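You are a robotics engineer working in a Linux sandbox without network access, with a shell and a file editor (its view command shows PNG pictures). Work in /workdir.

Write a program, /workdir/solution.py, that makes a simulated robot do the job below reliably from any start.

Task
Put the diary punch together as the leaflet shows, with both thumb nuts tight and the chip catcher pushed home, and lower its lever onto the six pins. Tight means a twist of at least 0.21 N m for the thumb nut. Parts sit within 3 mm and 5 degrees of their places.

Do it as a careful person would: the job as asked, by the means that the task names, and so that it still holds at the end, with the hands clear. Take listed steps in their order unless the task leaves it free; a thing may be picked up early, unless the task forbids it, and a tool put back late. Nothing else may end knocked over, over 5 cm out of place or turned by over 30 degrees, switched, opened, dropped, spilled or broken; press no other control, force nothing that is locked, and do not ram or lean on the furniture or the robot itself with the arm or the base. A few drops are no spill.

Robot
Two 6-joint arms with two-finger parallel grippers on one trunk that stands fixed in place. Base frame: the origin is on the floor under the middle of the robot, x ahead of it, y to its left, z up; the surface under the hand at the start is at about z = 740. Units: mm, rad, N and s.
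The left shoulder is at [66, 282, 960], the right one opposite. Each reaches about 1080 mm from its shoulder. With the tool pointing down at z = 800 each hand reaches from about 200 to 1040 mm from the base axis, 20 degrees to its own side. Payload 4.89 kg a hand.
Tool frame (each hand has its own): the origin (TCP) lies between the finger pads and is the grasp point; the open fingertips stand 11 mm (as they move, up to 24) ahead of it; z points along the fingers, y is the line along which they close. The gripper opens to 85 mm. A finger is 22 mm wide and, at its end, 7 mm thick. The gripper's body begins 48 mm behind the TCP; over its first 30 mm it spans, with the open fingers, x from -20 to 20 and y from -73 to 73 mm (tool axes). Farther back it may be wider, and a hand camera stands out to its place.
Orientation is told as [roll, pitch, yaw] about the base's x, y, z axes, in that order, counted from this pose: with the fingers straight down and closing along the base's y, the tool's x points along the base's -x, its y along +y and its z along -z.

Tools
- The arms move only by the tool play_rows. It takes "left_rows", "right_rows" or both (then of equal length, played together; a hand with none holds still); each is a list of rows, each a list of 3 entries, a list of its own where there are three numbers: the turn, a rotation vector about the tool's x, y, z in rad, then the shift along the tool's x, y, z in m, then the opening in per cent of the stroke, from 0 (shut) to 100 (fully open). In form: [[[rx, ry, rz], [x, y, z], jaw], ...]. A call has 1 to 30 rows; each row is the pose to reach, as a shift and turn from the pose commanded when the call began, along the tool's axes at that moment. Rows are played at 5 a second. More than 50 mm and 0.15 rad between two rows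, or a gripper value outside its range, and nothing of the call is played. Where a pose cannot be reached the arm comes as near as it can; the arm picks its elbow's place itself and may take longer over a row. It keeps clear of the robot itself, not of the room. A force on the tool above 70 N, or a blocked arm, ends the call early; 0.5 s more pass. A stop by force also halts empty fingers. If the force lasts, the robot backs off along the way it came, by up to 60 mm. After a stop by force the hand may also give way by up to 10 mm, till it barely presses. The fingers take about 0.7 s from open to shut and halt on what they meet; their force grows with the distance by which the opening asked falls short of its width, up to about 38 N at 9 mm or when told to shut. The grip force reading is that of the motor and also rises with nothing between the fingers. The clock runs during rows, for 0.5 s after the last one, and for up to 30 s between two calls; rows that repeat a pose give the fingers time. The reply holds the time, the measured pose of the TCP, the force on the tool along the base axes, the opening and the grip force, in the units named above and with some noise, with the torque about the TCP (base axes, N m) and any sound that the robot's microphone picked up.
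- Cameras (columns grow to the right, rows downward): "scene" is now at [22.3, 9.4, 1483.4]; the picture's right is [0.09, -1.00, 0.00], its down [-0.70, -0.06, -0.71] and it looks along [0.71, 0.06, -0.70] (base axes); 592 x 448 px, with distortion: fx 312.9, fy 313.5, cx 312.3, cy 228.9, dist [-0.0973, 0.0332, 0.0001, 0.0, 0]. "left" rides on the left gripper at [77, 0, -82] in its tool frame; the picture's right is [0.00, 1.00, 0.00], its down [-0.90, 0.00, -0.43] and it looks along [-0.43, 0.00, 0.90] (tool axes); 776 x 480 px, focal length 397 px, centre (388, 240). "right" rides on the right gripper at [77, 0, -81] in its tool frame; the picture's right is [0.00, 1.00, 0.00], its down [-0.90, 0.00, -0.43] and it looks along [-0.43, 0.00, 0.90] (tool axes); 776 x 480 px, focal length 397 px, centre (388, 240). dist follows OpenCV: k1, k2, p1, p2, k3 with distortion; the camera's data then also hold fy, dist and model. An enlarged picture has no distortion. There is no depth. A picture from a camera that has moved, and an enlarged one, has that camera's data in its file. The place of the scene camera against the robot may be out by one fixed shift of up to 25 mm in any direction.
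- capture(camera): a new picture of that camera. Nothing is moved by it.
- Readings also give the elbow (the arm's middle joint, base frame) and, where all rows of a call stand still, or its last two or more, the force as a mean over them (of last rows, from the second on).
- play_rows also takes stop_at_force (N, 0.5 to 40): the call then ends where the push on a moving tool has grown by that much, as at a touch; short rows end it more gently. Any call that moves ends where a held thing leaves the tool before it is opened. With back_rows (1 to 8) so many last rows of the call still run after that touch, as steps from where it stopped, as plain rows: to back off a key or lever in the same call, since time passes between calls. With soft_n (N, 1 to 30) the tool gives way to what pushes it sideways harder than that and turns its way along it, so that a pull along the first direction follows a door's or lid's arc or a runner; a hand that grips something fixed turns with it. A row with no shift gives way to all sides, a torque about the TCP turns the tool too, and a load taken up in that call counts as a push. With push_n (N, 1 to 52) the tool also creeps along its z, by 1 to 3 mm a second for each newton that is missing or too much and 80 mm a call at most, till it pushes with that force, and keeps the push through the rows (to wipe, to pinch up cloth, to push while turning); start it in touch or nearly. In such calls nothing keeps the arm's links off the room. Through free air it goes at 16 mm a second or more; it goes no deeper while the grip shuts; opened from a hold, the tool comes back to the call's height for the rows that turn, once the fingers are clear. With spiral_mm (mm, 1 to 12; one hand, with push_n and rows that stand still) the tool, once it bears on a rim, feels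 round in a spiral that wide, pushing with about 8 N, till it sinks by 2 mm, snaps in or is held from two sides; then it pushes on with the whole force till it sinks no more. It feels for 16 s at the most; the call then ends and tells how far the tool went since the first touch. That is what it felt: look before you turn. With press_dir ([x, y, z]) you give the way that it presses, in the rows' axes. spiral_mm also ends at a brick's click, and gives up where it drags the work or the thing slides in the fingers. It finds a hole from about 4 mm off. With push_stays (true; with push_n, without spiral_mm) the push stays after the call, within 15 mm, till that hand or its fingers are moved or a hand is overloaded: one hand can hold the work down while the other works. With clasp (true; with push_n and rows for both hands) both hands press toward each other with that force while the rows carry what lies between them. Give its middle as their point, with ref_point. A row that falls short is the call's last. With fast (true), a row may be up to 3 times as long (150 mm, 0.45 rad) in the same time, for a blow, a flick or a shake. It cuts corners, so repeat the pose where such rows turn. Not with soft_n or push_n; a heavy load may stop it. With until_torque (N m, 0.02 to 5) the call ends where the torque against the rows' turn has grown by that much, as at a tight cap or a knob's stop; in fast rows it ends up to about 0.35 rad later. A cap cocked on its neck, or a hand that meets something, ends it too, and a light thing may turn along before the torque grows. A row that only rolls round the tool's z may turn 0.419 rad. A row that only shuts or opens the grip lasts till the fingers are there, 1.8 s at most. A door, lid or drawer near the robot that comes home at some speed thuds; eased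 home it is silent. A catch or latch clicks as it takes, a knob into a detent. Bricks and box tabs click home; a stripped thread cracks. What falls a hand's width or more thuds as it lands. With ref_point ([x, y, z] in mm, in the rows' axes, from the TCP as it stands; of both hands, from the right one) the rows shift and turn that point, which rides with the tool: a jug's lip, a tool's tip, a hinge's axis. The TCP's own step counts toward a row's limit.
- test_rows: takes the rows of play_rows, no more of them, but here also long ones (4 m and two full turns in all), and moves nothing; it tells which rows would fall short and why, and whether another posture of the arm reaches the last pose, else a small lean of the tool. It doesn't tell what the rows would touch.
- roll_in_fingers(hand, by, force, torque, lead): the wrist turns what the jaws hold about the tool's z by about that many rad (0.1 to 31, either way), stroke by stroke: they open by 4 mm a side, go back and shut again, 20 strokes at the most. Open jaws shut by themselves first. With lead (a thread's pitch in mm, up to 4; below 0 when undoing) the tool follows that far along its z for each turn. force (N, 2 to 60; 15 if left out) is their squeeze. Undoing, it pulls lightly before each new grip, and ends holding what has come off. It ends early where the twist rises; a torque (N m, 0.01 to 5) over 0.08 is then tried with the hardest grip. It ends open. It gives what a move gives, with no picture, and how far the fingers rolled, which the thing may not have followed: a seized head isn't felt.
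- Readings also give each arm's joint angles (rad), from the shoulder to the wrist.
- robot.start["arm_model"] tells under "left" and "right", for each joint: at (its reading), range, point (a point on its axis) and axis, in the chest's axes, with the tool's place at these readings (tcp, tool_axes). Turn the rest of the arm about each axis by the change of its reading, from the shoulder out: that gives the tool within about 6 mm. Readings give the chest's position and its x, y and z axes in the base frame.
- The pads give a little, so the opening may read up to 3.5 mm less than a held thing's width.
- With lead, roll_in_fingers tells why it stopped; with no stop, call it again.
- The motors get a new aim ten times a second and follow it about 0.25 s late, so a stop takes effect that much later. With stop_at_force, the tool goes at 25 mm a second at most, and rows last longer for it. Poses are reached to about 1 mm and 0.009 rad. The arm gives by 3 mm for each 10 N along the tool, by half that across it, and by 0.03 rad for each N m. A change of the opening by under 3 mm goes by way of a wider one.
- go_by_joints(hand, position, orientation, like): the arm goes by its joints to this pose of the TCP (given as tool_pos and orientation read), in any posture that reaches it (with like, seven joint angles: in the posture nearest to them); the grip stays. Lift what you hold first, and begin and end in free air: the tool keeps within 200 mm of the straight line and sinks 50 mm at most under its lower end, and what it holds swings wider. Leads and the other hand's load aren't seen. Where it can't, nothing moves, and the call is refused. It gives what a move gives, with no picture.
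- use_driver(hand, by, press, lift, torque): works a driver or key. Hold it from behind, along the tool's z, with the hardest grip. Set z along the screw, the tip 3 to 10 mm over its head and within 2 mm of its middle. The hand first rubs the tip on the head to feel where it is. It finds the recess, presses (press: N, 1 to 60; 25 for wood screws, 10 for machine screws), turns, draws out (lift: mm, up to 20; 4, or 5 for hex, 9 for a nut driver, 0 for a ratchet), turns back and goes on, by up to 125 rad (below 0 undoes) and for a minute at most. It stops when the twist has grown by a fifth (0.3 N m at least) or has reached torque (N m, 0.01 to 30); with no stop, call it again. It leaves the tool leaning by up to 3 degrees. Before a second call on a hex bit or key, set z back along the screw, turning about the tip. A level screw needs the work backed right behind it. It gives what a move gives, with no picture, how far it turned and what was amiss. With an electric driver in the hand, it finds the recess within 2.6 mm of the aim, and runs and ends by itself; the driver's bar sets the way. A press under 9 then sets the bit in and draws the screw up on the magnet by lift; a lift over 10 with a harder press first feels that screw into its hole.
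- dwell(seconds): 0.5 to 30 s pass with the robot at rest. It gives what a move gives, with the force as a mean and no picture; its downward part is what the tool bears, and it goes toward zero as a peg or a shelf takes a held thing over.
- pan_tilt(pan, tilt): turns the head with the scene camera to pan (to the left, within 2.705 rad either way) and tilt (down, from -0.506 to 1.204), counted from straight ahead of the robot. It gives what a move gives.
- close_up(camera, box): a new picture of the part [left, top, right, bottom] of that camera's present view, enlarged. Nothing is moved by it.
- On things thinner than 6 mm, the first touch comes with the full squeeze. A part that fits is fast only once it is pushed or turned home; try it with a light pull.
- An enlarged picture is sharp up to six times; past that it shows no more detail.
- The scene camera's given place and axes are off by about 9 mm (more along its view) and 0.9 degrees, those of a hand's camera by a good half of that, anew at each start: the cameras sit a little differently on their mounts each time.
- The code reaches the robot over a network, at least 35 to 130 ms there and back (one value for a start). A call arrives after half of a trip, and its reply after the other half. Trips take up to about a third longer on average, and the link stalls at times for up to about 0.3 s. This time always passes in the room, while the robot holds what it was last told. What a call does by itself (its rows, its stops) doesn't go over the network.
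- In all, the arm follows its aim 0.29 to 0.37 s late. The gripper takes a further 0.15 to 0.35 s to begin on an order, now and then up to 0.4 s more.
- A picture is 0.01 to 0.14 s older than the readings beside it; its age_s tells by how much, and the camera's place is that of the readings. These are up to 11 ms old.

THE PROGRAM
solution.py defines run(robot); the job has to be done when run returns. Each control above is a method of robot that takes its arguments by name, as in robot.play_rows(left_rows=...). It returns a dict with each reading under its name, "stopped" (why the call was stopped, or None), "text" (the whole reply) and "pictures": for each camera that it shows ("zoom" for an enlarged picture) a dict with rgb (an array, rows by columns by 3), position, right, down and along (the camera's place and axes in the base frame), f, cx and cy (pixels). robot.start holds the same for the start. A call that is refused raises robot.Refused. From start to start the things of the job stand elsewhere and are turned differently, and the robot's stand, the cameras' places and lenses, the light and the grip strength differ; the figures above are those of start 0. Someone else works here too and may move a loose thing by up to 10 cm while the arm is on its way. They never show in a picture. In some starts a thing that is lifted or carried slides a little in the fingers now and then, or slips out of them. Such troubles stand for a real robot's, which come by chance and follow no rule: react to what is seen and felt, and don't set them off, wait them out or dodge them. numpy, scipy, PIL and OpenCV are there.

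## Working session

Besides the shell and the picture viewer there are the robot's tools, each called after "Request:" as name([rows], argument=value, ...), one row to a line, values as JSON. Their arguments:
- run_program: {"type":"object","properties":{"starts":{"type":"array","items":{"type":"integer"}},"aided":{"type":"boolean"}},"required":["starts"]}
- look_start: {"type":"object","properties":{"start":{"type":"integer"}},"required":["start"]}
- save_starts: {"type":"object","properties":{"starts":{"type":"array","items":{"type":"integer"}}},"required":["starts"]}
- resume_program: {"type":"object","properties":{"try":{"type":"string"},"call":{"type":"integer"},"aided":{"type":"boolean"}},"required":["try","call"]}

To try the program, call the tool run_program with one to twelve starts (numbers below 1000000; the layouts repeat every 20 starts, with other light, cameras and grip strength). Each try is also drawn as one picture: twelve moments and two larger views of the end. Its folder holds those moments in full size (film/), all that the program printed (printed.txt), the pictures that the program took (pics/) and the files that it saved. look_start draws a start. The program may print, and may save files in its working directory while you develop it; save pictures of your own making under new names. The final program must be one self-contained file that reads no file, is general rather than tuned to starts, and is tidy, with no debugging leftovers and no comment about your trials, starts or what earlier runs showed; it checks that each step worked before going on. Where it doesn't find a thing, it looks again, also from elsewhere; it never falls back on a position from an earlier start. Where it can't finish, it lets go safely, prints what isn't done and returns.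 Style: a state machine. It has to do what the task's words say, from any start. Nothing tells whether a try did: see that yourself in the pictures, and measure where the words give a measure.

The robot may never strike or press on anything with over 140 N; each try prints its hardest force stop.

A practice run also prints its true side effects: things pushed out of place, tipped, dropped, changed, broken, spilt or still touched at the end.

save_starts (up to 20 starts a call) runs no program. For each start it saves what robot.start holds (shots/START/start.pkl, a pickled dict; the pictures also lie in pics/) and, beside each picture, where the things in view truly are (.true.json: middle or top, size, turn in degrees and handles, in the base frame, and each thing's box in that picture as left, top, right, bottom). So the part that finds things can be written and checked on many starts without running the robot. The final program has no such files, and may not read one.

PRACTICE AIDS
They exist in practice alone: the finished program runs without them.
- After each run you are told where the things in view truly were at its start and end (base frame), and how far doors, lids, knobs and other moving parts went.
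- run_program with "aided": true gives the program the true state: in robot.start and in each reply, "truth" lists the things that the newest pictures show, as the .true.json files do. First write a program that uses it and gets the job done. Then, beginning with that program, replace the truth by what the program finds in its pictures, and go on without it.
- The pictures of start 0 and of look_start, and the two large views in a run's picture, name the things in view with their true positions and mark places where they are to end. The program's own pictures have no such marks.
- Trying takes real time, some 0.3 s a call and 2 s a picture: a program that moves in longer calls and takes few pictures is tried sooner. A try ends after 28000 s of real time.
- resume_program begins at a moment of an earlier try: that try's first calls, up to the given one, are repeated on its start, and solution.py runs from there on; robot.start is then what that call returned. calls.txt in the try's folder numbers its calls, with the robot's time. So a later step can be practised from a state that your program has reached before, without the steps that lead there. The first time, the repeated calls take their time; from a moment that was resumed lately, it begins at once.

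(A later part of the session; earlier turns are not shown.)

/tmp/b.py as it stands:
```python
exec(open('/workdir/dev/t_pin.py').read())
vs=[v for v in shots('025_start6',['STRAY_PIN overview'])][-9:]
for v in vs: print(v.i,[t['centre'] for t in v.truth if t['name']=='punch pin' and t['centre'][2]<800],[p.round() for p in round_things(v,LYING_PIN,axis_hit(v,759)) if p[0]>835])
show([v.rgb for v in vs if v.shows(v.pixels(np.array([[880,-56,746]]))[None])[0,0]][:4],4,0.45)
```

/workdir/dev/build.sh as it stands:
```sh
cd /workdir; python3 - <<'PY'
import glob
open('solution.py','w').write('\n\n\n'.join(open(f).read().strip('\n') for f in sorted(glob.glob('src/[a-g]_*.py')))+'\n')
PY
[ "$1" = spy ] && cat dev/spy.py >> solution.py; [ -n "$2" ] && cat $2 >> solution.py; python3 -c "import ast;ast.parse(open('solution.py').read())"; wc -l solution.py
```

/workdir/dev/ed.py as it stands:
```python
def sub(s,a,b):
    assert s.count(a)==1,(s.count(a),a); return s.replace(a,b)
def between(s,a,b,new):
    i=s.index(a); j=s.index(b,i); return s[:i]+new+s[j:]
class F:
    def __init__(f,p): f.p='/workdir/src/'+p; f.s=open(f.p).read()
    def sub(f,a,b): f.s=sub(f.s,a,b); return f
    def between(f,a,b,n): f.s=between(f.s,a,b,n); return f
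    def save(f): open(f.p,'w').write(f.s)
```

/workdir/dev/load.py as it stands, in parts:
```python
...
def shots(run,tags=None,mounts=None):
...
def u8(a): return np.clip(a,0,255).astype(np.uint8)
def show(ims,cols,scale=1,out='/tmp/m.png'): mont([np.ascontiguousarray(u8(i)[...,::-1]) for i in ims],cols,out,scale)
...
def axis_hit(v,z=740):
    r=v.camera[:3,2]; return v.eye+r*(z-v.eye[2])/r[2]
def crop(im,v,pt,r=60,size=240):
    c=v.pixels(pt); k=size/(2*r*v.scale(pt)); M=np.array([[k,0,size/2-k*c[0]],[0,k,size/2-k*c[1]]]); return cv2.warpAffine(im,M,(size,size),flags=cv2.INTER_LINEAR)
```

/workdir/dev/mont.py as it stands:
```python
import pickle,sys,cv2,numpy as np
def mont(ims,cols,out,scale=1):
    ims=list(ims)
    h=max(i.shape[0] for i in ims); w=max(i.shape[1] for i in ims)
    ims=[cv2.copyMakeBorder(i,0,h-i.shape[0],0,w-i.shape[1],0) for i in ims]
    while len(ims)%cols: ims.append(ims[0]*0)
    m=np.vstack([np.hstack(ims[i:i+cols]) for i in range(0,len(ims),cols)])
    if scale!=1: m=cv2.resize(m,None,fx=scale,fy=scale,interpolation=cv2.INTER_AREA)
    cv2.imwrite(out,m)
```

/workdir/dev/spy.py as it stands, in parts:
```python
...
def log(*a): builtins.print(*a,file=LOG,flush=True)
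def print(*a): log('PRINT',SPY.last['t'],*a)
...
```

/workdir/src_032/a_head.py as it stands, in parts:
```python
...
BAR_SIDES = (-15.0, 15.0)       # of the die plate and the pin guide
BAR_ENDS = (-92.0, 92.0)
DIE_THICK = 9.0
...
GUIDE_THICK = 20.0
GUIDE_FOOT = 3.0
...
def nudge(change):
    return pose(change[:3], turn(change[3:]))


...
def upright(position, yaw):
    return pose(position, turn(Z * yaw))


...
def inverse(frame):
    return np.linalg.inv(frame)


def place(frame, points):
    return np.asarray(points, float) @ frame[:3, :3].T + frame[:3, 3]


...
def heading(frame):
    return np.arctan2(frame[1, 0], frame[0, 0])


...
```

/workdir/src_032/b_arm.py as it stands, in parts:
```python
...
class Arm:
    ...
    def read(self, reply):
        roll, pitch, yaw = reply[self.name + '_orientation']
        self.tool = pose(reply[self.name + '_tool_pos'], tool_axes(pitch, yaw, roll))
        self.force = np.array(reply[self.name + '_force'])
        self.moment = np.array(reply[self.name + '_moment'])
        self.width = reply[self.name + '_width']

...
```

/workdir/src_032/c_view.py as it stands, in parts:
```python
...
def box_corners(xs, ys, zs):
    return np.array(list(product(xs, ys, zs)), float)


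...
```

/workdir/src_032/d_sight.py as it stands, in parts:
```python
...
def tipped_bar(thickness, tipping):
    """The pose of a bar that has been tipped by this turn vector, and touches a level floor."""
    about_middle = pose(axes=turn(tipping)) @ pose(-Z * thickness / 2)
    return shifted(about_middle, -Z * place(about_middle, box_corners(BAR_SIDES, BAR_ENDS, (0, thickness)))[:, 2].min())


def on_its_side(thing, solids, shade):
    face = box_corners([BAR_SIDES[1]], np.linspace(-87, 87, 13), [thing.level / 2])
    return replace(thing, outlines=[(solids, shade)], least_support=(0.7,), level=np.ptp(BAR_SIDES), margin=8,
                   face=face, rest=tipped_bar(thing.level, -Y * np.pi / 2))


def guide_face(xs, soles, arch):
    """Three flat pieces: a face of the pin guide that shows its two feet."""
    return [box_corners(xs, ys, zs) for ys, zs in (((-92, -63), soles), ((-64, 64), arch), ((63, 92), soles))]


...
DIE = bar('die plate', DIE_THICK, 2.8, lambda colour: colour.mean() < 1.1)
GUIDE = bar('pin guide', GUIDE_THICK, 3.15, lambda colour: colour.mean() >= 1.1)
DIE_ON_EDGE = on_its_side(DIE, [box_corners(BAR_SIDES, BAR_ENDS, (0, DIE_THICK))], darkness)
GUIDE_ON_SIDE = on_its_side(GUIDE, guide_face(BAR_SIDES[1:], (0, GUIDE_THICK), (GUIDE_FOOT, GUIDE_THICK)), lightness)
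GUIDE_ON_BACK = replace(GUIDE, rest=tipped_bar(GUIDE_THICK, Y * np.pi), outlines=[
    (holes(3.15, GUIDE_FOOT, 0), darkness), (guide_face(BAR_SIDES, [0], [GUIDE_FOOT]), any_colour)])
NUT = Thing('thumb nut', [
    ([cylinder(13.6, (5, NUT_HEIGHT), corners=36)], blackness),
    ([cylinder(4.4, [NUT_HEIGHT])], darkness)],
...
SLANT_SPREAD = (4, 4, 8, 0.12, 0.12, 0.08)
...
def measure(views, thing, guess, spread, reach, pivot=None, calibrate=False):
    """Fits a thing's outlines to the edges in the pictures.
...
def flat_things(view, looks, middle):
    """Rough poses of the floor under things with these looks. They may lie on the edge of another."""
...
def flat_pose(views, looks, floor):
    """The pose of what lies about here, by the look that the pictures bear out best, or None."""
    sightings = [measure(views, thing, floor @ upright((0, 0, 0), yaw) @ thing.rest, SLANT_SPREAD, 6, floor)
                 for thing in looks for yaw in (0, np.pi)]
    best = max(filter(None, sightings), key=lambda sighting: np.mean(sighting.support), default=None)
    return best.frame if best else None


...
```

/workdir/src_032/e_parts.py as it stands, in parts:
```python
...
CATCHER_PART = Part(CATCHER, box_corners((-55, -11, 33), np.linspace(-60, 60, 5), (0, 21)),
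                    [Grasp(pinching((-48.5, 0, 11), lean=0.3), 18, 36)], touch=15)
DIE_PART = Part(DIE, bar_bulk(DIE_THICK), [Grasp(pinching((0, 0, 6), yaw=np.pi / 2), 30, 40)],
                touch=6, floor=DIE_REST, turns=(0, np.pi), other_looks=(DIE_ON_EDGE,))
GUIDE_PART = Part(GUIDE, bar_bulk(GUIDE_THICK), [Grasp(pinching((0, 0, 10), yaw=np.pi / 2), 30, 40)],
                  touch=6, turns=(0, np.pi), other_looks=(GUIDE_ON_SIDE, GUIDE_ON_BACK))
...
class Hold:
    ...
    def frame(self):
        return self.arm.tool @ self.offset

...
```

```bash
cd /workdir; cat dev/load.py; cat dev/t_flat.py; grep -n -A6 "260.* DROP" data/033_start12/log.txt | cut -c1-170; grep -A8 "216.* DROP" data/033_start8/log.txt | cut -c1-170
```

```text
import pickle,glob,os,sys,json,time,numpy as np
from PIL import Image
sys.path.insert(0,'/workdir/dev')
from mont import mont
for f in sorted(glob.glob('/workdir/src/[a-g]_*.py')):
    _s=open(f).read().replace("    return Sighting(thing, frame_at(state), support","    measure.debug = matches, misses(state), strengths; return Sighting(thing, frame_at(state), support")
    exec(compile(_s,f,'exec'))
def wrapped(a): return (a+np.pi)%(2*np.pi)-np.pi
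np.set_printoptions(suppress=True,precision=2,linewidth=160)
class FakeArm:
    def __init__(s,name,read,mount):
        s.name=name; s.mount=mount
        r,p,y=read[name+'_orientation']; s.tool=pose(read[name+'_tool_pos'],tool_axes(p,y,r)); s.width=read[name+'_width']
def shots(run,tags=None,mounts=None):
    d=run if os.path.isdir(run) else glob.glob('/workdir/data/*'+run+'*')[0]
    meta=pickle.load(open(d+'/meta.pkl','rb'))
    files=[f for f in sorted(glob.glob(d+'/pics/*.png'),key=lambda f:int(os.path.basename(f).split('_')[0])) if not os.path.basename(f).startswith('000_')]
    if mounts is None and os.path.exists(d+'/mounts.pkl'): mounts=pickle.load(open(d+'/mounts.pkl','rb'))
    out=[]
    if not mounts:
        mounts={}
        for m in meta:
            if m['cam']!='scene' and m['cam'] not in mounts: mounts[m['cam']]=inverse(FakeArm(m['cam'],m['read'],0).tool)@given_pose(m['pic'])
    for i,(m,f) in enumerate(zip(meta,files)):
        if tags and not any(m['tag'].startswith(t) for t in tags): continue
        p=dict(m['pic']); p['rgb']=np.array(Image.open(f).convert('RGB'))
        arm=None if m['cam']=='scene' else FakeArm(m['cam'],m['read'],m['mount'] if 'mount' in m else mounts[m['cam']])
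        v=View(p,arm); v.tag=m['tag']; v.truth=m['truth']; v.arm=arm; v.cam=m['cam']; v.i=i; v.run=os.path.basename(d); v.picture=p
        out.append(v)
    return out
RUNS=sorted(glob.glob('/workdir/data/*'))
def u8(a): return np.clip(a,0,255).astype(np.uint8)
def show(ims,cols,scale=1,out='/tmp/m.png'): mont([np.ascontiguousarray(u8(i)[...,::-1]) for i in ims],cols,out,scale)
P0=upright([815,50,740],0)
def draw(v,thing,frame,im=None,col=(255,0,255)):
    im=u8(v.rgb).copy() if im is None else im
    for solids,_ in thing.outlines:
        p,n=trace(v,frame,solids)
        for q in v.pixels(place(frame,p)): cv2.circle(im,(int(round(q[0])),int(round(q[1]))),0,col,-1)
    return im
def resid(v,k=2,box=None):
    im=cv2.resize(u8(v.rgb),None,fx=k,fy=k,interpolation=cv2.INTER_CUBIC)
    ms,miss,st=measure.debug; i=0
    for view,scale,points,normals,edges in ms:
        m=miss[i:i+len(points)]; i+=len(points)
        if view is not v: continue
        for e,n,d in zip(edges,normals,m):
            a=(e+n*d*scale+0.5)*k-0.5; b=a-n*d*10*k
            cv2.line(im,tuple(int(round(x)) for x in a),tuple(int(round(x)) for x in b),(255,255,0) if d<0 else (255,0,255),1)
    return im
NAMES={'chip catcher':'CATCHER','die plate':'DIE','pin guide':'GUIDE','thumb nut':'NUT','punch pin':'PIN'}
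def truths(v,name):
    out=[]
    for t in v.truth:
        if t['name']!=name: continue
        T=upright([*t['centre'][:2],t['foot_top_z'][0]],np.radians(t['yaw']+90) if name not in('thumb nut','punch pin') else 0)
        if 'catch' in name:
            T=T@pose([11,0,0])
        out.append(T)
    return out
def axis_hit(v,z=740):
    r=v.camera[:3,2]; return v.eye+r*(z-v.eye[2])/r[2]
def crop(im,v,pt,r=60,size=240):
    c=v.pixels(pt); k=size/(2*r*v.scale(pt)); M=np.array([[k,0,size/2-k*c[0]],[0,k,size/2-k*c[1]]]); return cv2.warpAffine(im,M,(size,size),flags=cv2.INTER_LINEAR)
exec(open('/workdir/dev/load.py').read())
from multiprocessing import Pool
LOOKS={'die plate':[DIE,DIE_ON_EDGE],'pin guide':[GUIDE,GUIDE_ON_SIDE,GUIDE_ON_BACK]}
def one(run):
    out=[]; vs=shots(run,['GUIDE search_flat','DIE search_flat']); seen=set()
    for i,v in enumerate(vs):
        name='die plate' if v.tag.startswith('DIE') else 'pin guide'
        t=[t for t in v.truth if t['name']==name]
        if not t: continue
        t=t[0]; key=(tuple(t['centre']),'overview' in v.tag)
        if 'overview' in v.tag:
            if 30<t['tilt']<120 and sum(k==key for k in seen if False)<2 and (key,0) not in seen:
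                seen.add((key,0)); t0=time.time()
                fl=list(flat_things(v,LOOKS[name][:2],axis_hit(v)))
                out.append('%s OV %s %s %s -> %s %.0fs'%(run[-8:],name,t['centre'],t['tilt'],[(f[:3,3].round().tolist(),round(np.degrees(heading(f))-90)) for f in fl],time.time()-t0))
        elif key not in seen and 'overview' not in vs[i+2].tag:
            seen.add(key); tri=vs[i:i+3]
            floor=upright([*t['centre'][:2],t['foot_top_z'][0]],np.radians(t['yaw']+90))@nudge([1,1,-1,0,0,0.01])
            r=[]
            for th in LOOKS[name]:
                for yaw in (0,np.pi):
                    s=measure(tri,th,floor@upright((0,0,0),yaw)@th.rest,SLANT_SPREAD,6,floor); r.append(np.round(s.support,2).tolist())
            out.append('%s 3V %s %s %s %s'%(run[-8:],name,t['centre'],t['tilt'],r[::2] if t['tilt']<30 or t['tilt']>120 else r))
    return out
if __name__=='__main__':
    for o in Pool(8).map(one,sorted(glob.glob('/workdir/data/%s_*'%sys.argv[1]))): print('\n'.join(o).replace('.0,',',').replace('.0]',']'))
100:PRINT 260.8 DROP die plate [760.6  84.6 858.2]
101-PRINT 260.8 Setback in "lay the die plate on": dropped on purpose.
102- pic 41 call 129 t 269.3 DIE search_flat/search_flat/overview left
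103-    see die plate 5 [727.4 111.5 754. ] d [-0.3 -0.8 -1.1] 1.2 sup [0.79] err [-3.6 -2.5  8. ] tilt 90
104- pic 42 call 131 t 278.1 DIE search_flat/search_flat left
105- pic 43 call 133 t 281.9 DIE search_flat/search_flat left
106- pic 44 call 135 t 285.8 DIE search_flat/search_flat left
PRINT 216.3 DROP die plate [782.9  49.2 863.3]
PRINT 216.3 Setback in "lay the die plate on": dropped on purpose.
 pic 35 call 106 t 224.3 DIE search_flat/search_flat/overview left
    see die plate 5 [804.4  52.8 750.9] d [-0.9  1.3 -4.1] 10.6 sup [0.56] err [  3.4   2.8 -25.1] tilt 90
 pic 36 call 108 t 232.2 DIE search_flat/search_flat left
 pic 37 call 110 t 235.8 DIE search_flat/search_flat left
 pic 38 call 112 t 239.5 DIE search_flat/search_flat left
    NOT die plate 5 [804.4  28.9 750.7] d [-0.9 -0.1 -4.2] 10.8 sup [0.49] err [  3.4 -21.1 -25.3] tilt 90
    see die plate 5 [799.9  50.6 768.1] d [-0.4  0.3 -6.8] 10.3 sup [0.58] err [-1.1  0.6 -7.9] tilt 90
```

```bash
cd /workdir; cat > /tmp/a.py <<'EOF'
exec(open('/workdir/dev/load.py').read())
ims=[]
for run,ids,c in (('033_start12',(41,42,43,44),(731,114,761)),('033_start8',(35,36,37,38),(801,50,791))):
    vs=[v for v in shots(run) if v.i in ids]
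    ims+=[crop(u8(v.rgb),v,np.array(c,float),110,330) for v in vs]
show(ims,4)
EOF
python3 /tmp/a.py
```

```text
(no output)
```

View /tmp/m.png

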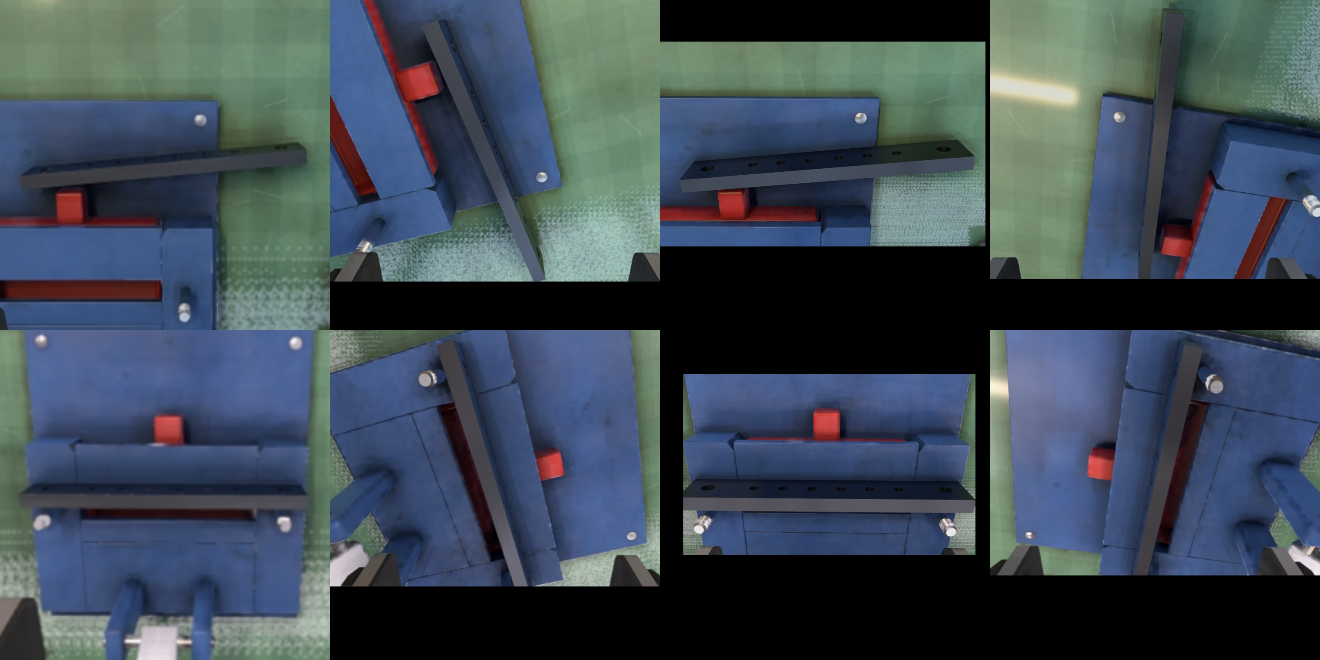

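```bash
cd /workdir; cat > /tmp/a.py <<'EOF'
exec(open('/workdir/dev/load.py').read())
def dullness(c): return -1.0*c.max(-1)+0.4*c.min(-1)
def greyness(c): return -100*np.log((c.max(-1)+15)/(c.min(-1)+15))
def dg(c): return -80*np.log(c.max(-1)+15)+0.6*greyness(c)
box=[box_corners(BAR_SIDES, BAR_ENDS, (0, DIE_THICK))]
cases=[]
for run in sorted(glob.glob('data/03[013]_*')):
    vs=shots(run,['DIE search_flat']); seen=set()
    for i,v in enumerate(vs[:-3]):
        t=[t for t in v.truth if t['name']=='die plate']
        if t and 60<t[0]['tilt']<120 and 'overview' in v.tag and all('overview' not in w.tag for w in vs[i+1:i+4]) and tuple(t[0]['centre']) not in seen:
            seen.add(tuple(t[0]['centre'])); cases.append((run,v,vs[i+1:i+4],t[0]))
for run,ov,tri,t in cases:
    print(run,t['centre'],t['yaw'])
    floor=upright([*t['centre'][:2],t['foot_top_z'][0]],np.radians(t['yaw']+90))@nudge([1,1,-1,0,0,0.01])
    for sh in (darkness,blackness,dullness,dg):
        th=on_its_side(DIE,box,sh)
        s=measure(tri,th,floor@th.rest,SLANT_SPREAD,6,floor)
        fl=list(flat_things(ov,[th],axis_hit(ov)))
        print('  ',sh.__name__,np.round(s.support,2),(s.frame@inverse(th.rest))[:3,3].round(),[(f[:3,3].round().tolist(),flat_pose(tri,[th],f) is not None) for f in fl])
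EOF
python3 /tmp/a.py | sed 's/\.0//g'
```

```text
data/033_start12 [731, 114, 761] -85
   darkness [0.65] [731. 114. 745.] [([782, 304, 739], False), ([723, 111, 739], False), ([568, 302, 763], False), ([776, 305, 762], False), ([572, 302, 784], False), ([572, 279, 783], False)]
   blackness [0.52] [733. 114. 747.] [([737, 114, 748], False), ([566, 4, 762], False), ([572, 14, 782], False)]
   dullness [0.55] [731. 114. 744.] [([562, 302, 741], True), ([568, 302, 762], False), ([568, 280, 763], False), ([573, 302, 784], False), ([572, 279, 782], False)]
   dg [0.64] [731. 114. 744.] [([784, 304, 741], False), ([567, 303, 764], True), ([776, 305, 761], False), ([572, 302, 783], False)]
data/033_start8 [801, 50, 791] -90
   darkness [0.49] [801.  52. 774.] [([797, 53, 737], False), ([793, 50, 755], False), ([790, 54, 778], False)]
   blackness [0.53] [805.  49. 774.] [([812, 49, 762], False), ([806, 50, 785], False)]
   dullness [0.43] [805.  53. 766.] []
   dg [0.49] [805.  52. 775.] [([773, 275, 781], False)]
```

```bash
cd /workdir; python3 - <<'EOF'
s=open('/tmp/a.py').read()
s=s[:s.index("    for sh in (darkness")]+'''    top=[box_corners(BAR_SIDES[1:], BAR_ENDS, (0, DIE_THICK))]
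    for sh in (any_colour,any_hue):
        th=replace(on_its_side(DIE,box,darkness),outlines=[(box,darkness),(top,sh)],least_support=(0.4,0.6))
        s=measure(tri,th,floor@th.rest,SLANT_SPREAD,6,floor)
        fl=list(flat_things(ov,[th],axis_hit(ov)))
        def fp(f):
            r=flat_pose(tri,[th],f); return None if r is None else (r@inverse(th.rest))[:3,3].round().tolist()
        print('  ',sh.__name__,np.round(s.support,2),(s.frame@inverse(th.rest))[:3,3].round(),[(f[:3,3].round().tolist(),fp(f)) for f in fl])
'''
open('/tmp/a.py','w').write(s)
EOF
python3 /tmp/a.py | sed 's/\.0//g'
```

```text
data/033_start12 [731, 114, 761] -85
   any_colour [0.52 0.91] [731. 114. 745.] [([780, 306, 735], None), ([723, 112, 736], None), ([568, 303, 764], None), ([770, 304, 754], None), ([573, 302, 784], None), ([573, 280, 784], None)]
   any_hue [0.54 0.93] [731. 114. 745.] [([781, 304, 734], None), ([731, 113, 747], [731, 114, 745]), ([567, 302, 763], None), ([771, 305, 753], None), ([572, 301, 782], None), ([572, 279, 783], None)]
data/033_start8 [801, 50, 791] -90
   any_colour [0.42 0.81] [801.  51. 776.] [([800, 53, 730], None), ([800, 29, 728], None), ([793, 50, 752], None), ([794, 73, 749], None), ([789, 54, 775], None)]
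   any_hue [0.4  0.63] [801.  51. 775.] [([799, 52, 738], None), ([801, 30, 739], None), ([794, 51, 761], None), ([790, 54, 778], None)]
```

```bash
cd /workdir; cat > /tmp/e.py <<'EOF'
exec(open('/workdir/dev/ed.py').read())
F('d_sight.py').between("def on_its_side(","def guide_face",'''def on_its_side(thing, outlines, least_support):
    face = box_corners([BAR_SIDES[1]], np.linspace(-87, 87, 13), [thing.level / 2])
    return replace(thing, outlines=outlines, least_support=least_support, level=np.ptp(BAR_SIDES), margin=8,
                   face=face, rest=tipped_bar(thing.level, -Y * np.pi / 2))


''').between("DIE_ON_EDGE = ","GUIDE_ON_BACK",'''DIE_ON_EDGE = on_its_side(DIE, [
    ([box_corners(BAR_SIDES, BAR_ENDS, (0, DIE_THICK))], darkness),
    ([box_corners(BAR_SIDES[1:], BAR_ENDS, (0, DIE_THICK))], any_colour)], (0.3, 0.7))
GUIDE_ON_SIDE = on_its_side(GUIDE, [
    (guide_face(BAR_SIDES[1:], (0, GUIDE_THICK), (GUIDE_FOOT, GUIDE_THICK)), lightness)], (0.7,))
''').sub('''    sightings = [measure(views, thing, floor @ upright((0, 0, 0), yaw) @ thing.rest, SLANT_SPREAD, 6, floor)
                 for thing in looks for yaw in (0, np.pi)]
''','''    sightings = [measure(views, thing, floor @ upright(X * aside, yaw) @ thing.rest, SLANT_SPREAD, 6, floor)
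                 for thing, aside, yaw in product(looks, (0, -8, 8), (0, np.pi))]
''').save()
EOF
python3 /tmp/e.py; cat > dev/t_flat2.py <<'EOF'
exec(open('/workdir/dev/load.py').read())
from multiprocessing import Pool
def one(run):
    out=[]; vs=shots(run,['GUIDE search_flat','DIE search_flat','CATCHER search_flat']); seen=set(); n=0
    for i,v in enumerate(vs[:-3]):
        if 'overview' not in v.tag or any('overview' in w.tag for w in vs[i+1:i+4]): continue
        part={'D':DIE_PART,'G':GUIDE_PART,'C':CATCHER_PART}[v.tag[0]]; looks=(part.thing,*part.other_looks)
        t=[t for w in vs[i:i+4] for t in w.truth if t['name']==part.thing.name]
        key=(tuple(t[0]['centre']) if t else None,tuple(axis_hit(v).round(-1)))
        if key in seen: continue
        seen.add(key); tri=vs[i+1:i+4]; res=None
        for f in flat_things(v,looks,axis_hit(v)):
            if np.linalg.norm(f[:2,3]-axis_hit(tri[1],760)[:2])>90: continue
            res=flat_pose(tri,looks,f)
            if res is not None: break
        c=None if res is None else place(res,(part.bulk.min(0)+part.bulk.max(0))/2)
        if t and c is not None and np.linalg.norm(c-t[0]['centre'])<2.5 and abs(abs(res[2,2])-abs(np.cos(np.radians(t[0]['tilt']))))<0.1: n+=1; continue
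        if not t and c is None: continue
        out.append('%s %s %s -> %s'%(run[-11:],part.thing.name,(t[0]['centre'],t[0]['tilt']) if t else None,None if c is None else (c.round(),res[2,2].round(2))))
    return out+['%s ok %d'%(run[-11:],n)]
if __name__=='__main__':
    for o in Pool(2).map(one,sorted(glob.glob('/workdir/data/%s_*'%sys.argv[1])),1): print('\n'.join(o).replace('.0,',',').replace('.0]',']'))
EOF
time OMP_NUM_THREADS=1 python3 dev/t_flat2.py 033
```

```text
033_start11 pin guide None -> (array([795., 279., 750.]), np.float64(1.0))
033_start11 pin guide None -> (array([691., 280., 750.]), np.float64(1.0))
033_start11 ok 9
033_start12 die plate ([731, 114, 761], 90) -> None
033_start12 die plate ([731, 114, 761], 90) -> None
033_start12 die plate ([731, 114, 761], 90) -> None
033_start12 die plate ([731, 114, 761], 90) -> None
033_start12 die plate ([731, 114, 761], 90) -> None
033_start12 die plate ([731, 114, 761], 90) -> None
033_start12 die plate ([731, 114, 761], 90) -> None
033_start12 die plate ([731, 114, 761], 90) -> None
033_start12 ok 8
/033_start2 ok 15
/033_start4 ok 16
/033_start6 die plate ([783, 48, 780], 0) -> None
/033_start6 ok 12
/033_start7 die plate ([682, 113, 748], 16) -> None
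/033_start7 ok 14
/033_start8 die plate ([801, 50, 791], 90) -> None
/033_start8 die plate ([801, 50, 791], 90) -> None
/033_start8 die plate ([801, 50, 791], 90) -> None
/033_start8 ok 4
/033_start9 ok 14
real	4m43.454s
user	8m7.352s
sys	0m9.844s
```

```bash
cd /workdir; python3 - <<'EOF'
s=open('/tmp/a.py').read()
s=s[:s.index("    top=[box")]+'''    th=DIE_ON_EDGE
    for f in flat_things(ov,[DIE,th],axis_hit(ov)):
        if np.linalg.norm(f[:2,3]-t['centre'][:2])>60: continue
        print('  rough',f[:3,3].round(),f[:3,2])
        for reach in (6,12,20):
          for name,base in (('as is',f),('level',upright(f[:3,3],heading(f)))):
            ss=[measure(tri,th,base@upright(X*a,y)@th.rest,SLANT_SPREAD,reach,base) for a in (0,-8,8) for y in (0,np.pi)]
            print('     ',reach,name,[round(float(s.support[1]),2) for s in ss])
'''
open('/tmp/b.py','w').write(s)
EOF
python3 /tmp/b.py | sed 's/\.0\b//g'
```

```text
data/033_start12 [731, 114, 761] -85
  rough [723. 112. 736.] [ 0.01 -0.    1.  ]
      6 as is [0.44, 0.43, 0.41, 0.38, 0.91, 0.91]
      6 level [0.44, 0.44, 0.33, 0.33, 0.91, 0.91]
      12 as is [0.39, 0.4, 0.46, 0.27, 0.92, 0.91]
      12 level [0.39, 0.39, 0.46, 0.28, 0.91, 0.91]
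      20 as is [0.37, 0.29, 0.37, 0.42, 0.44, 0.37]
      20 level [0.37, 0.27, 0.36, 0.36, 0.39, 0.36]
data/033_start8 [801, 50, 791] -90
  rough [800.  53. 730.] [0.17 0.16 0.97]
      6 as is [0.5, 0.49, 0.52, 0.51, 0.46, 0.45]
      6 level [0.17, 0.17, 0.24, 0.2, 0.2, 0.2]
      12 as is [0.28, 0.32, 0.52, 0.52, 0.5, 0.5]
      12 level [0.17, 0.17, 0.51, 0.5, 0.31, 0.31]
      20 as is [0.5, 0.25, 0.48, 0.47, 0.25, 0.26]
      20 level [0.15, 0.14, 0.15, 0.14, 0.51, 0.5]
  rough [800.  29. 728.] [0.18 0.02 0.98]
      6 as is [0.48, 0.48, 0.5, 0.5, 0.49, 0.49]
      6 level [0.5, 0.5, 0.31, 0.17, 0.5, 0.5]
      12 as is [0.32, 0.41, 0.5, 0.5, 0.49, 0.49]
      12 level [0.21, 0.51, 0.49, 0.5, 0.43, 0.4]
      20 as is [0.49, 0.48, 0.43, 0.47, 0.45, 0.5]
      20 level [0.44, 0.32, 0.49, 0.49, 0.49, 0.49]
  rough [793.  50. 752.] [0.17 0.03 0.98]
      6 as is [0.36, 0.35, 0.47, 0.47, 0.45, 0.46]
      6 level [0.25, 0.26, 0.18, 0.18, 0.53, 0.5]
      12 as is [0.52, 0.47, 0.35, 0.45, 0.23, 0.46]
      12 level [0.4, 0.39, 0.52, 0.5, 0.46, 0.48]
      20 as is [0.49, 0.48, 0.42, 0.41, 0.42, 0.41]
      20 level [0.47, 0.38, 0.4, 0.21, 0.44, 0.5]
  rough [794.  73. 749.] [ 0.18 -0.02  0.98]
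      6 as is [0.35, 0.33, 0.46, 0.47, 0.48, 0.48]
      6 level [0.53, 0.52, 0.22, 0.22, 0.51, 0.51]
      12 as is [0.47, 0.44, 0.32, 0.36, 0.34, 0.24]
      12 level [0.38, 0.38, 0.53, 0.53, 0.47, 0.48]
      20 as is [0.27, 0.45, 0.36, 0.32, 0.26, 0.36]
      20 level [0.47, 0.38, 0.35, 0.52, 0.18, 0.16]
  rough [794.  54. 789.] [ 0.11 -0.09  0.99]
      6 as is [0.81, 0.8, 0.34, 0.33, 0.4, 0.45]
      6 level [0.39, 0.39, 0.39, 0.4, 0.15, 0.17]
      12 as is [0.8, 0.8, 0.24, 0.29, 0.5, 0.49]
      12 level [0.76, 0.75, 0.39, 0.4, 0.3, 0.29]
      20 as is [0.35, 0.35, 0.78, 0.74, 0.34, 0.33]
      20 level [0.29, 0.42, 0.21, 0.19, 0.43, 0.42]
```

```bash
cd /workdir; python3 - <<'EOF'
s=open('/tmp/a.py').read()
s=s[:s.index("    top=[box")]+'''    looks=[DIE,DIE_ON_EDGE]; print(axis_hit(tri[1],760),axis_hit(ov))
    for f in flat_things(ov,looks,axis_hit(ov)):
        t0=time.time(); r=flat_pose(tri,looks,f)
        print('  rough',f[:3,3].round(),None if r is None else place(r,Z*4.5).round(),time.time()-t0)
'''
open('/tmp/b.py','w').write(s)
EOF
python3 /tmp/b.py | sed 's/\.0\b//g'
```

```text
data/033_start12 [731, 114, 761] -85
[738.43 107.57 760.  ] [756.22 134.28 740.  ]
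  rough [780. 306. 735.] [777. 308. 754.] 0.7032113075256348
  rough [723. 112. 736.] [731. 114. 760.] 1.7448863983154297
  rough [568. 303. 764.] None 0.24362874031066895
  rough [770. 304. 754.] None 0.7148480415344238
  rough [573. 302. 784.] None 0.06182098388671875
  rough [573. 280. 784.] None 0.06228280067443848
data/033_start8 [801, 50, 791] -90
[816.12  52.52 760.  ] [827.16  87.48 740.  ]
  rough [800.  53. 730.] None 1.2206149101257324
  rough [800.  29. 728.] None 1.0941472053527832
  rough [793.  50. 752.] None 1.285111904144287
  rough [794.  73. 749.] None 1.2183830738067627
  rough [794.  54. 789.] [801.  52. 791.] 1.233363389968872
```

```bash
cd /workdir; cat dev/x_inject.py; cat dev/x_far.py | head -30
```

```text
_carry=Bench.carry
DROPS={'pin':[0,1,0,1,0,0],'thumb nut':[1,0]}
def carry(b,frame):
    h=b.hold; todo=DROPS.get(h.part.thing.name)
    if todo and h.part in PARTS and todo.pop(0):
        a=h.arm; rng=np.random.default_rng(int(abs(a.mount[0,3])*1000)+SPY.n)
        a.move(shifted(a.aim,40*Z),step=15)
        if h.part is NUT_PART: b.travel(a,pose((rng.uniform(690,760),rng.uniform(-260,-100),rng.uniform(830,860)),tool_axes(-rng.uniform(0.7,1.2),0.5)))
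        else: a.move(shifted(a.aim,np.array([rng.uniform(-10,0),rng.uniform(0,20),rng.uniform(0,70)]))@nudge([0,0,0,*rng.normal(0,0.15,2),0]))
        b.hold=None; a.grip(45); a.opening=0; a.grip(0); log('   DROPPED')
        raise Setback('dropped on purpose')
    _carry(b,frame)
Bench.carry=carry
SETBACKS_IN_ALL=12

_overview=Bench.overview
def experiment(job):
    b=job.bench; job.state=job.find_punch(); job.state=State.STRAY_PIN
    rng=np.random.default_rng(int(abs(b.arms[0].mount[0,3])*1000))
    L=[t for m in META for t in m['truth'] if t['name']=='leaflet'][0]
    nrm=turn(Z*np.radians(L['yaw']+90))[:,0]
    foot=lambda y:L['centre'][0]+(-96-(y-L['centre'][1])*nrm[1])/nrm[0]
    cover=[np.vstack([f[:3,3]+cylinder(9,(10,50))]) for f in b.loose[PIN_PART]]
    f=min(b.loose[PIN_PART],key=lambda f:f[0,3]+f[1,3]*0.1); b.loose[PIN_PART]=[]
    b.loose[NUT_PART]=[n for n in b.loose[NUT_PART]]
    def overview(s,p,y):
        v,m=_overview(s,p,y); return v.without(cover),m
    Bench.overview=overview
    b.take(PIN_PART,f,job.pins[0]); a=b.hold.arm
    a.move(shifted(a.aim,40*Z),step=15)
    b.travel(a,pose((700,-330,810),tool_axes(-0.8,0.8))); a.feel(-50*Z,3); b.let_go()
    b.last_seen[PIN_PART]=pose((700,-330,740))
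    S=STRAY_PIN
    for k in range(5):
        for attempt in range(4):
            try:
                job.pick_up_stray(S,None)
                if b.loose[S.laid]: log('PRINT',SPY.last['t'],'FETCHED',attempt); break
                b.loose[PIN_PART]=[]
            except (Setback,SPY.Refused) as e: log('PRINT',SPY.last['t'],'setback',e); b.free_the_hand()
        else: return
        if k==4: return
        F=b.loose[S.laid].pop()
        while True:
```

```bash
cd /workdir; sed -i 's/SETBACKS_IN_ALL=12/SETBACKS_IN_ALL=30/' dev/x_inject.py; sh dev/build.sh spy dev/x_inject.py
```

```text
1828 solution.py
```

Request:
run_program(starts=[10,13,14,15,16,17,18,19], aided=true)

```text
start 10: the program ran to its end; ended at 1116 s after 523 calls; force stops 0; side effects: none; picture: runs/034_start10/film.png
truly, at the start (base frame, mm): chip catcher middle [676.0, 263.0, 750.0], turned -111.0 degrees; die plate middle [890.0, 290.0, 756.0], turned -90.0 degrees; pin guide middle [829.0, 329.0, 750.0], turned -89.0 degrees; punch pin middle [810.0, -130.0, 768.0], turned -90.0 degrees; punch pin middle [810.0, -170.0, 768.0], turned -90.0 degrees; punch pin middle [810.0, -210.0, 768.0], turned -90.0 degrees; punch pin middle [860.0, -130.0, 768.0], turned -90.0 degrees; punch pin middle [860.0, -170.0, 768.0], turned -90.0 degrees; punch pin middle [860.0, -210.0, 768.0], turned -90.0 degrees; thumb nut middle [672.0, -106.0, 749.0], turned -85.0 degrees; thumb nut middle [744.0, -232.0, 749.0], turned -86.0 degrees; diary punch lever middle [940.0, 50.0, 927.0], turned to 125.0 degrees (shut 0.0, open 125.0)
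truly, at the end (base frame, mm): chip catcher middle [795.0, 49.0, 756.0], turned -90.0 degrees; die plate middle [814.0, 50.0, 780.0], turned -90.0 degrees; pin guide middle [815.0, 50.0, 795.0], turned -90.0 degrees; punch pin middle [815.0, 97.0, 812.0], turned -91.0 degrees; punch pin middle [814.0, 78.0, 812.0], turned -80.0 degrees; punch pin middle [814.0, 59.0, 812.0], turned -79.0 degrees; punch pin middle [814.0, 21.0, 812.0], turned -82.0 degrees; punch pin middle [814.0, 2.0, 812.0], turned 101.0 degrees; punch pin middle [814.0, 40.0, 812.0], turned -90.0 degrees; thumb nut middle [815.0, 128.0, 814.0], turned 130.0 degrees; thumb nut middle [815.0, -28.0, 814.0], turned -109.0 degrees
truly, parts that move: diary punch lever turns from 0 (shut) to 125 (open) degrees: 125 at the start, -0 to 125 on the way, -0 at the end

start 13: the program ran to its end; ended at 1895 s after 562 calls; force stops 0; side effects: none; picture: runs/034_start13/film.png
truly, at the start (base frame, mm): chip catcher middle [688.0, 305.0, 750.0], turned -111.0 degrees; die plate middle [890.0, 290.0, 756.0], turned -90.0 degrees; pin guide middle [827.0, 330.0, 750.0], turned -91.0 degrees; punch pin middle [810.0, -130.0, 768.0], turned -90.0 degrees; punch pin middle [810.0, -170.0, 768.0], turned -90.0 degrees; punch pin middle [810.0, -210.0, 768.0], turned -90.0 degrees; punch pin middle [860.0, -130.0, 768.0], turned -90.0 degrees; punch pin middle [860.0, -170.0, 768.0], turned -90.0 degrees; punch pin middle [860.0, -210.0, 768.0], turned -90.0 degrees; thumb nut middle [770.0, -160.0, 749.0], turned -84.0 degrees; thumb nut middle [727.0, -216.0, 749.0], turned -88.0 degrees
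truly, at the end (base frame, mm): chip catcher middle [796.0, 50.0, 756.0], turned -90.0 degrees; die plate middle [816.0, 50.0, 780.0], turned -90.0 degrees; pin guide middle [815.0, 49.0, 795.0], turned -90.0 degrees; punch pin middle [810.0, -130.0, 768.0], turned -90.0 degrees; punch pin middle [810.0, -170.0, 768.0], turned -90.0 degrees; thumb nut middle [746.0, -204.0, 753.0], turned -57.0 degrees; thumb nut middle [727.0, -216.0, 749.0], turned -87.0 degrees
truly, parts that move: diary punch lever turns from 0 (shut) to 125 (open) degrees: 125 at the start, 125 to 125 on the way, 125 at the end

start 14: the program ran to its end; ended at 1318 s after 598 calls; force stops 0; side effects: none; picture: runs/034_start14/film.png
truly, at the start (base frame, mm): chip catcher middle [646.0, 281.0, 750.0], turned -86.0 degrees; die plate middle [893.0, 294.0, 756.0], turned -90.0 degrees; pin guide middle [815.0, 296.0, 750.0], turned -98.0 degrees; punch pin middle [810.0, -130.0, 768.0], turned -90.0 degrees; punch pin middle [810.0, -170.0, 768.0], turned -90.0 degrees; punch pin middle [810.0, -210.0, 768.0], turned -90.0 degrees; punch pin middle [860.0, -130.0, 768.0], turned -90.0 degrees; punch pin middle [860.0, -170.0, 768.0], turned -90.0 degrees; punch pin middle [860.0, -210.0, 768.0], turned -90.0 degrees; thumb nut middle [647.0, -142.0, 749.0], turned -72.0 degrees; thumb nut middle [733.0, -248.0, 749.0], turned -86.0 degrees
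truly, at the end (base frame, mm): chip catcher middle [796.0, 49.0, 756.0], turned -90.0 degrees; die plate middle [815.0, 50.0, 780.0], turned -90.0 degrees; pin guide middle [815.0, 50.0, 795.0], turned -90.0 degrees; punch pin middle [814.0, 97.0, 812.0], turned -90.0 degrees; punch pin middle [815.0, 78.0, 812.0], turned -90.0 degrees; punch pin middle [815.0, 21.0, 812.0], turned 80.0 degrees; punch pin middle [814.0, 2.0, 812.0], turned -78.0 degrees; punch pin middle [815.0, 40.0, 812.0], turned -90.0 degrees; punch pin middle [814.0, 59.0, 812.0], turned -97.0 degrees; thumb nut middle [815.0, 128.0, 814.0], turned 41.0 degrees; thumb nut middle [815.0, -28.0, 814.0], turned -109.0 degrees
truly, parts that move: diary punch lever turns from 0 (shut) to 125 (open) degrees: 125 at the start, -0 to 125 on the way, -0 at the end

start 15: the program ran to its end; ended at 1068 s after 479 calls; force stops 0; side effects: none; picture: runs/034_start15/film.png
truly, at the start (base frame, mm): chip catcher middle [661.0, 275.0, 750.0], turned -105.0 degrees; die plate middle [890.0, 290.0, 756.0], turned -90.0 degrees; pin guide middle [786.0, 311.0, 750.0], turned -81.0 degrees; punch pin middle [810.0, -130.0, 768.0], turned -90.0 degrees; punch pin middle [810.0, -170.0, 768.0], turned -90.0 degrees; punch pin middle [810.0, -210.0, 768.0], turned -90.0 degrees; punch pin middle [860.0, -130.0, 768.0], turned -90.0 degrees; punch pin middle [860.0, -170.0, 768.0], turned -90.0 degrees; punch pin middle [860.0, -210.0, 768.0], turned -90.0 degrees; thumb nut middle [631.0, -61.0, 749.0], turned -80.0 degrees; thumb nut middle [677.0, -143.0, 749.0], turned -78.0 degrees; diary punch lever middle [940.0, 50.0, 927.0], turned to 125.0 degrees (shut 0.0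, open 125.0)
truly, at the end (base frame, mm): chip catcher middle [796.0, 49.0, 756.0], turned -90.0 degrees; die plate middle [814.0, 50.0, 780.0], turned -90.0 degrees; pin guide middle [815.0, 49.0, 795.0], turned -90.0 degrees; punch pin middle [816.0, 96.0, 812.0], turned -90.0 degrees; punch pin middle [815.0, 77.0, 812.0], turned -89.0 degrees; punch pin middle [816.0, 59.0, 812.0], turned -91.0 degrees; punch pin middle [815.0, 1.0, 812.0], turned -61.0 degrees; punch pin middle [815.0, 21.0, 812.0], turned 171.0 degrees; punch pin middle [815.0, 40.0, 812.0], turned -98.0 degrees; thumb nut middle [815.0, 128.0, 814.0], turned 174.0 degrees; thumb nut middle [815.0, -28.0, 814.0], turned -105.0 degrees
truly, parts that move: diary punch lever turns from 0 (shut) to 125 (open) degrees: 125 at the start, -0 to 125 on the way, -0 at the end

start 16: the program ran to its end; ended at 1428 s after 608 calls; force stops 0; side effects: none; picture: runs/034_start16/film.png
truly, at the start (base frame, mm): chip catcher middle [654.0, 270.0, 750.0], turned -107.0 degrees; die plate middle [890.0, 290.0, 756.0], turned -90.0 degrees; pin guide middle [799.0, 337.0, 750.0], turned -102.0 degrees; punch pin middle [810.0, -130.0, 768.0], turned -90.0 degrees; punch pin middle [810.0, -170.0, 768.0], turned -90.0 degrees; punch pin middle [810.0, -210.0, 768.0], turned -90.0 degrees; punch pin middle [860.0, -130.0, 768.0], turned -90.0 degrees; punch pin middle [860.0, -170.0, 768.0], turned -90.0 degrees; punch pin middle [860.0, -210.0, 768.0], turned -90.0 degrees; thumb nut middle [751.0, -129.0, 749.0], turned -104.0 degrees; thumb nut middle [764.0, -243.0, 749.0], turned -119.0 degrees
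truly, at the end (base frame, mm): chip catcher middle [796.0, 49.0, 756.0], turned -90.0 degrees; die plate middle [815.0, 49.0, 780.0], turned -91.0 degrees; pin guide middle [815.0, 49.0, 795.0], turned -90.0 degrees; punch pin middle [815.0, 96.0, 812.0], turned -91.0 degrees; punch pin middle [815.0, 78.0, 812.0], turned -90.0 degrees; punch pin middle [815.0, 59.0, 812.0], turned -91.0 degrees; punch pin middle [815.0, 1.0, 812.0], turned 117.0 degrees; punch pin middle [815.0, 21.0, 812.0], turned -46.0 degrees; punch pin middle [815.0, 39.0, 812.0], turned -90.0 degrees; thumb nut middle [815.0, 128.0, 814.0], turned 131.0 degrees; thumb nut middle [815.0, -28.0, 814.0], turned -148.0 degrees
truly, parts that move: diary punch lever turns from 0 (shut) to 125 (open) degrees: 125 at the start, -0 to 125 on the way, -0 at the end

start 17: the program ran to its end; ended at 1150 s after 541 calls; force stops 0; side effects: none; picture: runs/034_start17/film.png
truly, at the start (base frame, mm): chip catcher middle [660.0, 266.0, 750.0], turned -91.0 degrees; die plate middle [890.0, 290.0, 756.0], turned -90.0 degrees; pin guide middle [815.0, 292.0, 750.0], turned -97.0 degrees; punch pin middle [810.0, -130.0, 768.0], turned -90.0 degrees; punch pin middle [810.0, -170.0, 768.0], turned -90.0 degrees; punch pin middle [810.0, -210.0, 768.0], turned -90.0 degrees; punch pin middle [860.0, -130.0, 768.0], turned -90.0 degrees; punch pin middle [860.0, -170.0, 768.0], turned -90.0 degrees; punch pin middle [860.0, -210.0, 768.0], turned -90.0 degrees; thumb nut middle [638.0, -26.0, 749.0], turned -121.0 degrees; thumb nut middle [741.0, -111.0, 749.0], turned -93.0 degrees
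truly, at the end (base frame, mm): chip catcher middle [796.0, 49.0, 756.0], turned -90.0 degrees; die plate middle [814.0, 49.0, 780.0], turned -90.0 degrees; pin guide middle [815.0, 49.0, 795.0], turned -90.0 degrees; punch pin middle [814.0, 97.0, 812.0], turned -89.0 degrees; punch pin middle [814.0, 78.0, 812.0], turned -89.0 degrees; punch pin middle [815.0, 58.0, 812.0], turned -84.0 degrees; punch pin middle [814.0, 1.0, 812.0], turned -4.0 degrees; punch pin middle [815.0, 20.0, 812.0], turned 37.0 degrees; punch pin middle [815.0, 39.0, 812.0], turned -90.0 degrees; thumb nut middle [815.0, -28.0, 814.0], turned -150.0 degrees; thumb nut middle [815.0, 128.0, 814.0], turned 36.0 degrees
truly, parts that move: diary punch lever turns from 0 (shut) to 125 (open) degrees: 125 at the start, -0 to 125 on the way, -0 at the end

start 18: the program ran to its end; ended at 1048 s after 491 calls; force stops 0; side effects: none; picture: runs/034_start18/film.png
truly, at the start (base frame, mm): chip catcher middle [692.0, 288.0, 750.0], turned -79.0 degrees; die plate middle [890.0, 290.0, 756.0], turned -90.0 degrees; pin guide middle [813.0, 265.0, 750.0], turned -77.0 degrees; punch pin middle [810.0, -130.0, 768.0], turned -90.0 degrees; punch pin middle [810.0, -170.0, 768.0], turned -90.0 degrees; punch pin middle [810.0, -210.0, 768.0], turned -90.0 degrees; punch pin middle [860.0, -130.0, 768.0], turned -90.0 degrees; punch pin middle [860.0, -170.0, 768.0], turned -90.0 degrees; punch pin middle [860.0, -210.0, 768.0], turned -90.0 degrees; thumb nut middle [699.0, -95.0, 749.0], turned -110.0 degrees; thumb nut middle [670.0, -201.0, 749.0], turned -123.0 degrees
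truly, at the end (base frame, mm): chip catcher middle [796.0, 50.0, 756.0], turned -90.0 degrees; die plate middle [816.0, 49.0, 780.0], turned -90.0 degrees; pin guide middle [815.0, 50.0, 795.0], turned -90.0 degrees; punch pin middle [815.0, 97.0, 812.0], turned -90.0 degrees; punch pin middle [815.0, 78.0, 812.0], turned -90.0 degrees; punch pin middle [815.0, 59.0, 812.0], turned -81.0 degrees; punch pin middle [815.0, 2.0, 812.0], turned -137.0 degrees; punch pin middle [815.0, 21.0, 812.0], turned -5.0 degrees; punch pin middle [815.0, 40.0, 812.0], turned -86.0 degrees; thumb nut middle [815.0, 128.0, 814.0], turned 131.0 degrees; thumb nut middle [815.0, -28.0, 814.0], turned -155.0 degrees
truly, parts that move: diary punch lever turns from 0 (shut) to 125 (open) degrees: 125 at the start, -0 to 125 on the way, -0 at the end

start 19: the program ran to its end; ended at 1377 s after 600 calls; force stops 0; side effects: none; picture: runs/034_start19/film.png
truly, at the start (base frame, mm): chip catcher middle [678.0, 288.0, 750.0], turned -91.0 degrees; die plate middle [890.0, 290.0, 756.0], turned -90.0 degrees; pin guide middle [778.0, 332.0, 750.0], turned -88.0 degrees; punch pin middle [810.0, -130.0, 768.0], turned -90.0 degrees; punch pin middle [810.0, -170.0, 768.0], turned -90.0 degrees; punch pin middle [810.0, -210.0, 768.0], turned -90.0 degrees; punch pin middle [860.0, -130.0, 768.0], turned -90.0 degrees; punch pin middle [860.0, -170.0, 768.0], turned -90.0 degrees; punch pin middle [860.0, -210.0, 768.0], turned -90.0 degrees; thumb nut middle [610.0, -87.0, 749.0], turned -78.0 degrees; thumb nut middle [732.0, -94.0, 749.0], turned -111.0 degrees; diary punch lever middle [940.0, 50.0, 927.0], turned to 125.0 degrees (shut 0.0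, open 125.0)
truly, at the end (base frame, mm): chip catcher middle [796.0, 49.0, 756.0], turned -90.0 degrees; die plate middle [815.0, 49.0, 780.0], turned -90.0 degrees; pin guide middle [816.0, 49.0, 795.0], turned -90.0 degrees; punch pin middle [815.0, 97.0, 812.0], turned -91.0 degrees; punch pin middle [816.0, 78.0, 812.0], turned -90.0 degrees; punch pin middle [816.0, 59.0, 812.0], turned -83.0 degrees; punch pin middle [815.0, 1.0, 812.0], turned 137.0 degrees; punch pin middle [816.0, 20.0, 812.0], turned -96.0 degrees; punch pin middle [816.0, 40.0, 812.0], turned -77.0 degrees; thumb nut middle [815.0, -28.0, 814.0], turned -109.0 degrees; thumb nut middle [815.0, 128.0, 814.0], turned -94.0 degrees
truly, parts that move: diary punch lever turns from 0 (shut) to 125 (open) degrees: 125 at the start, -0 to 125 on the way, -0 at the end
```

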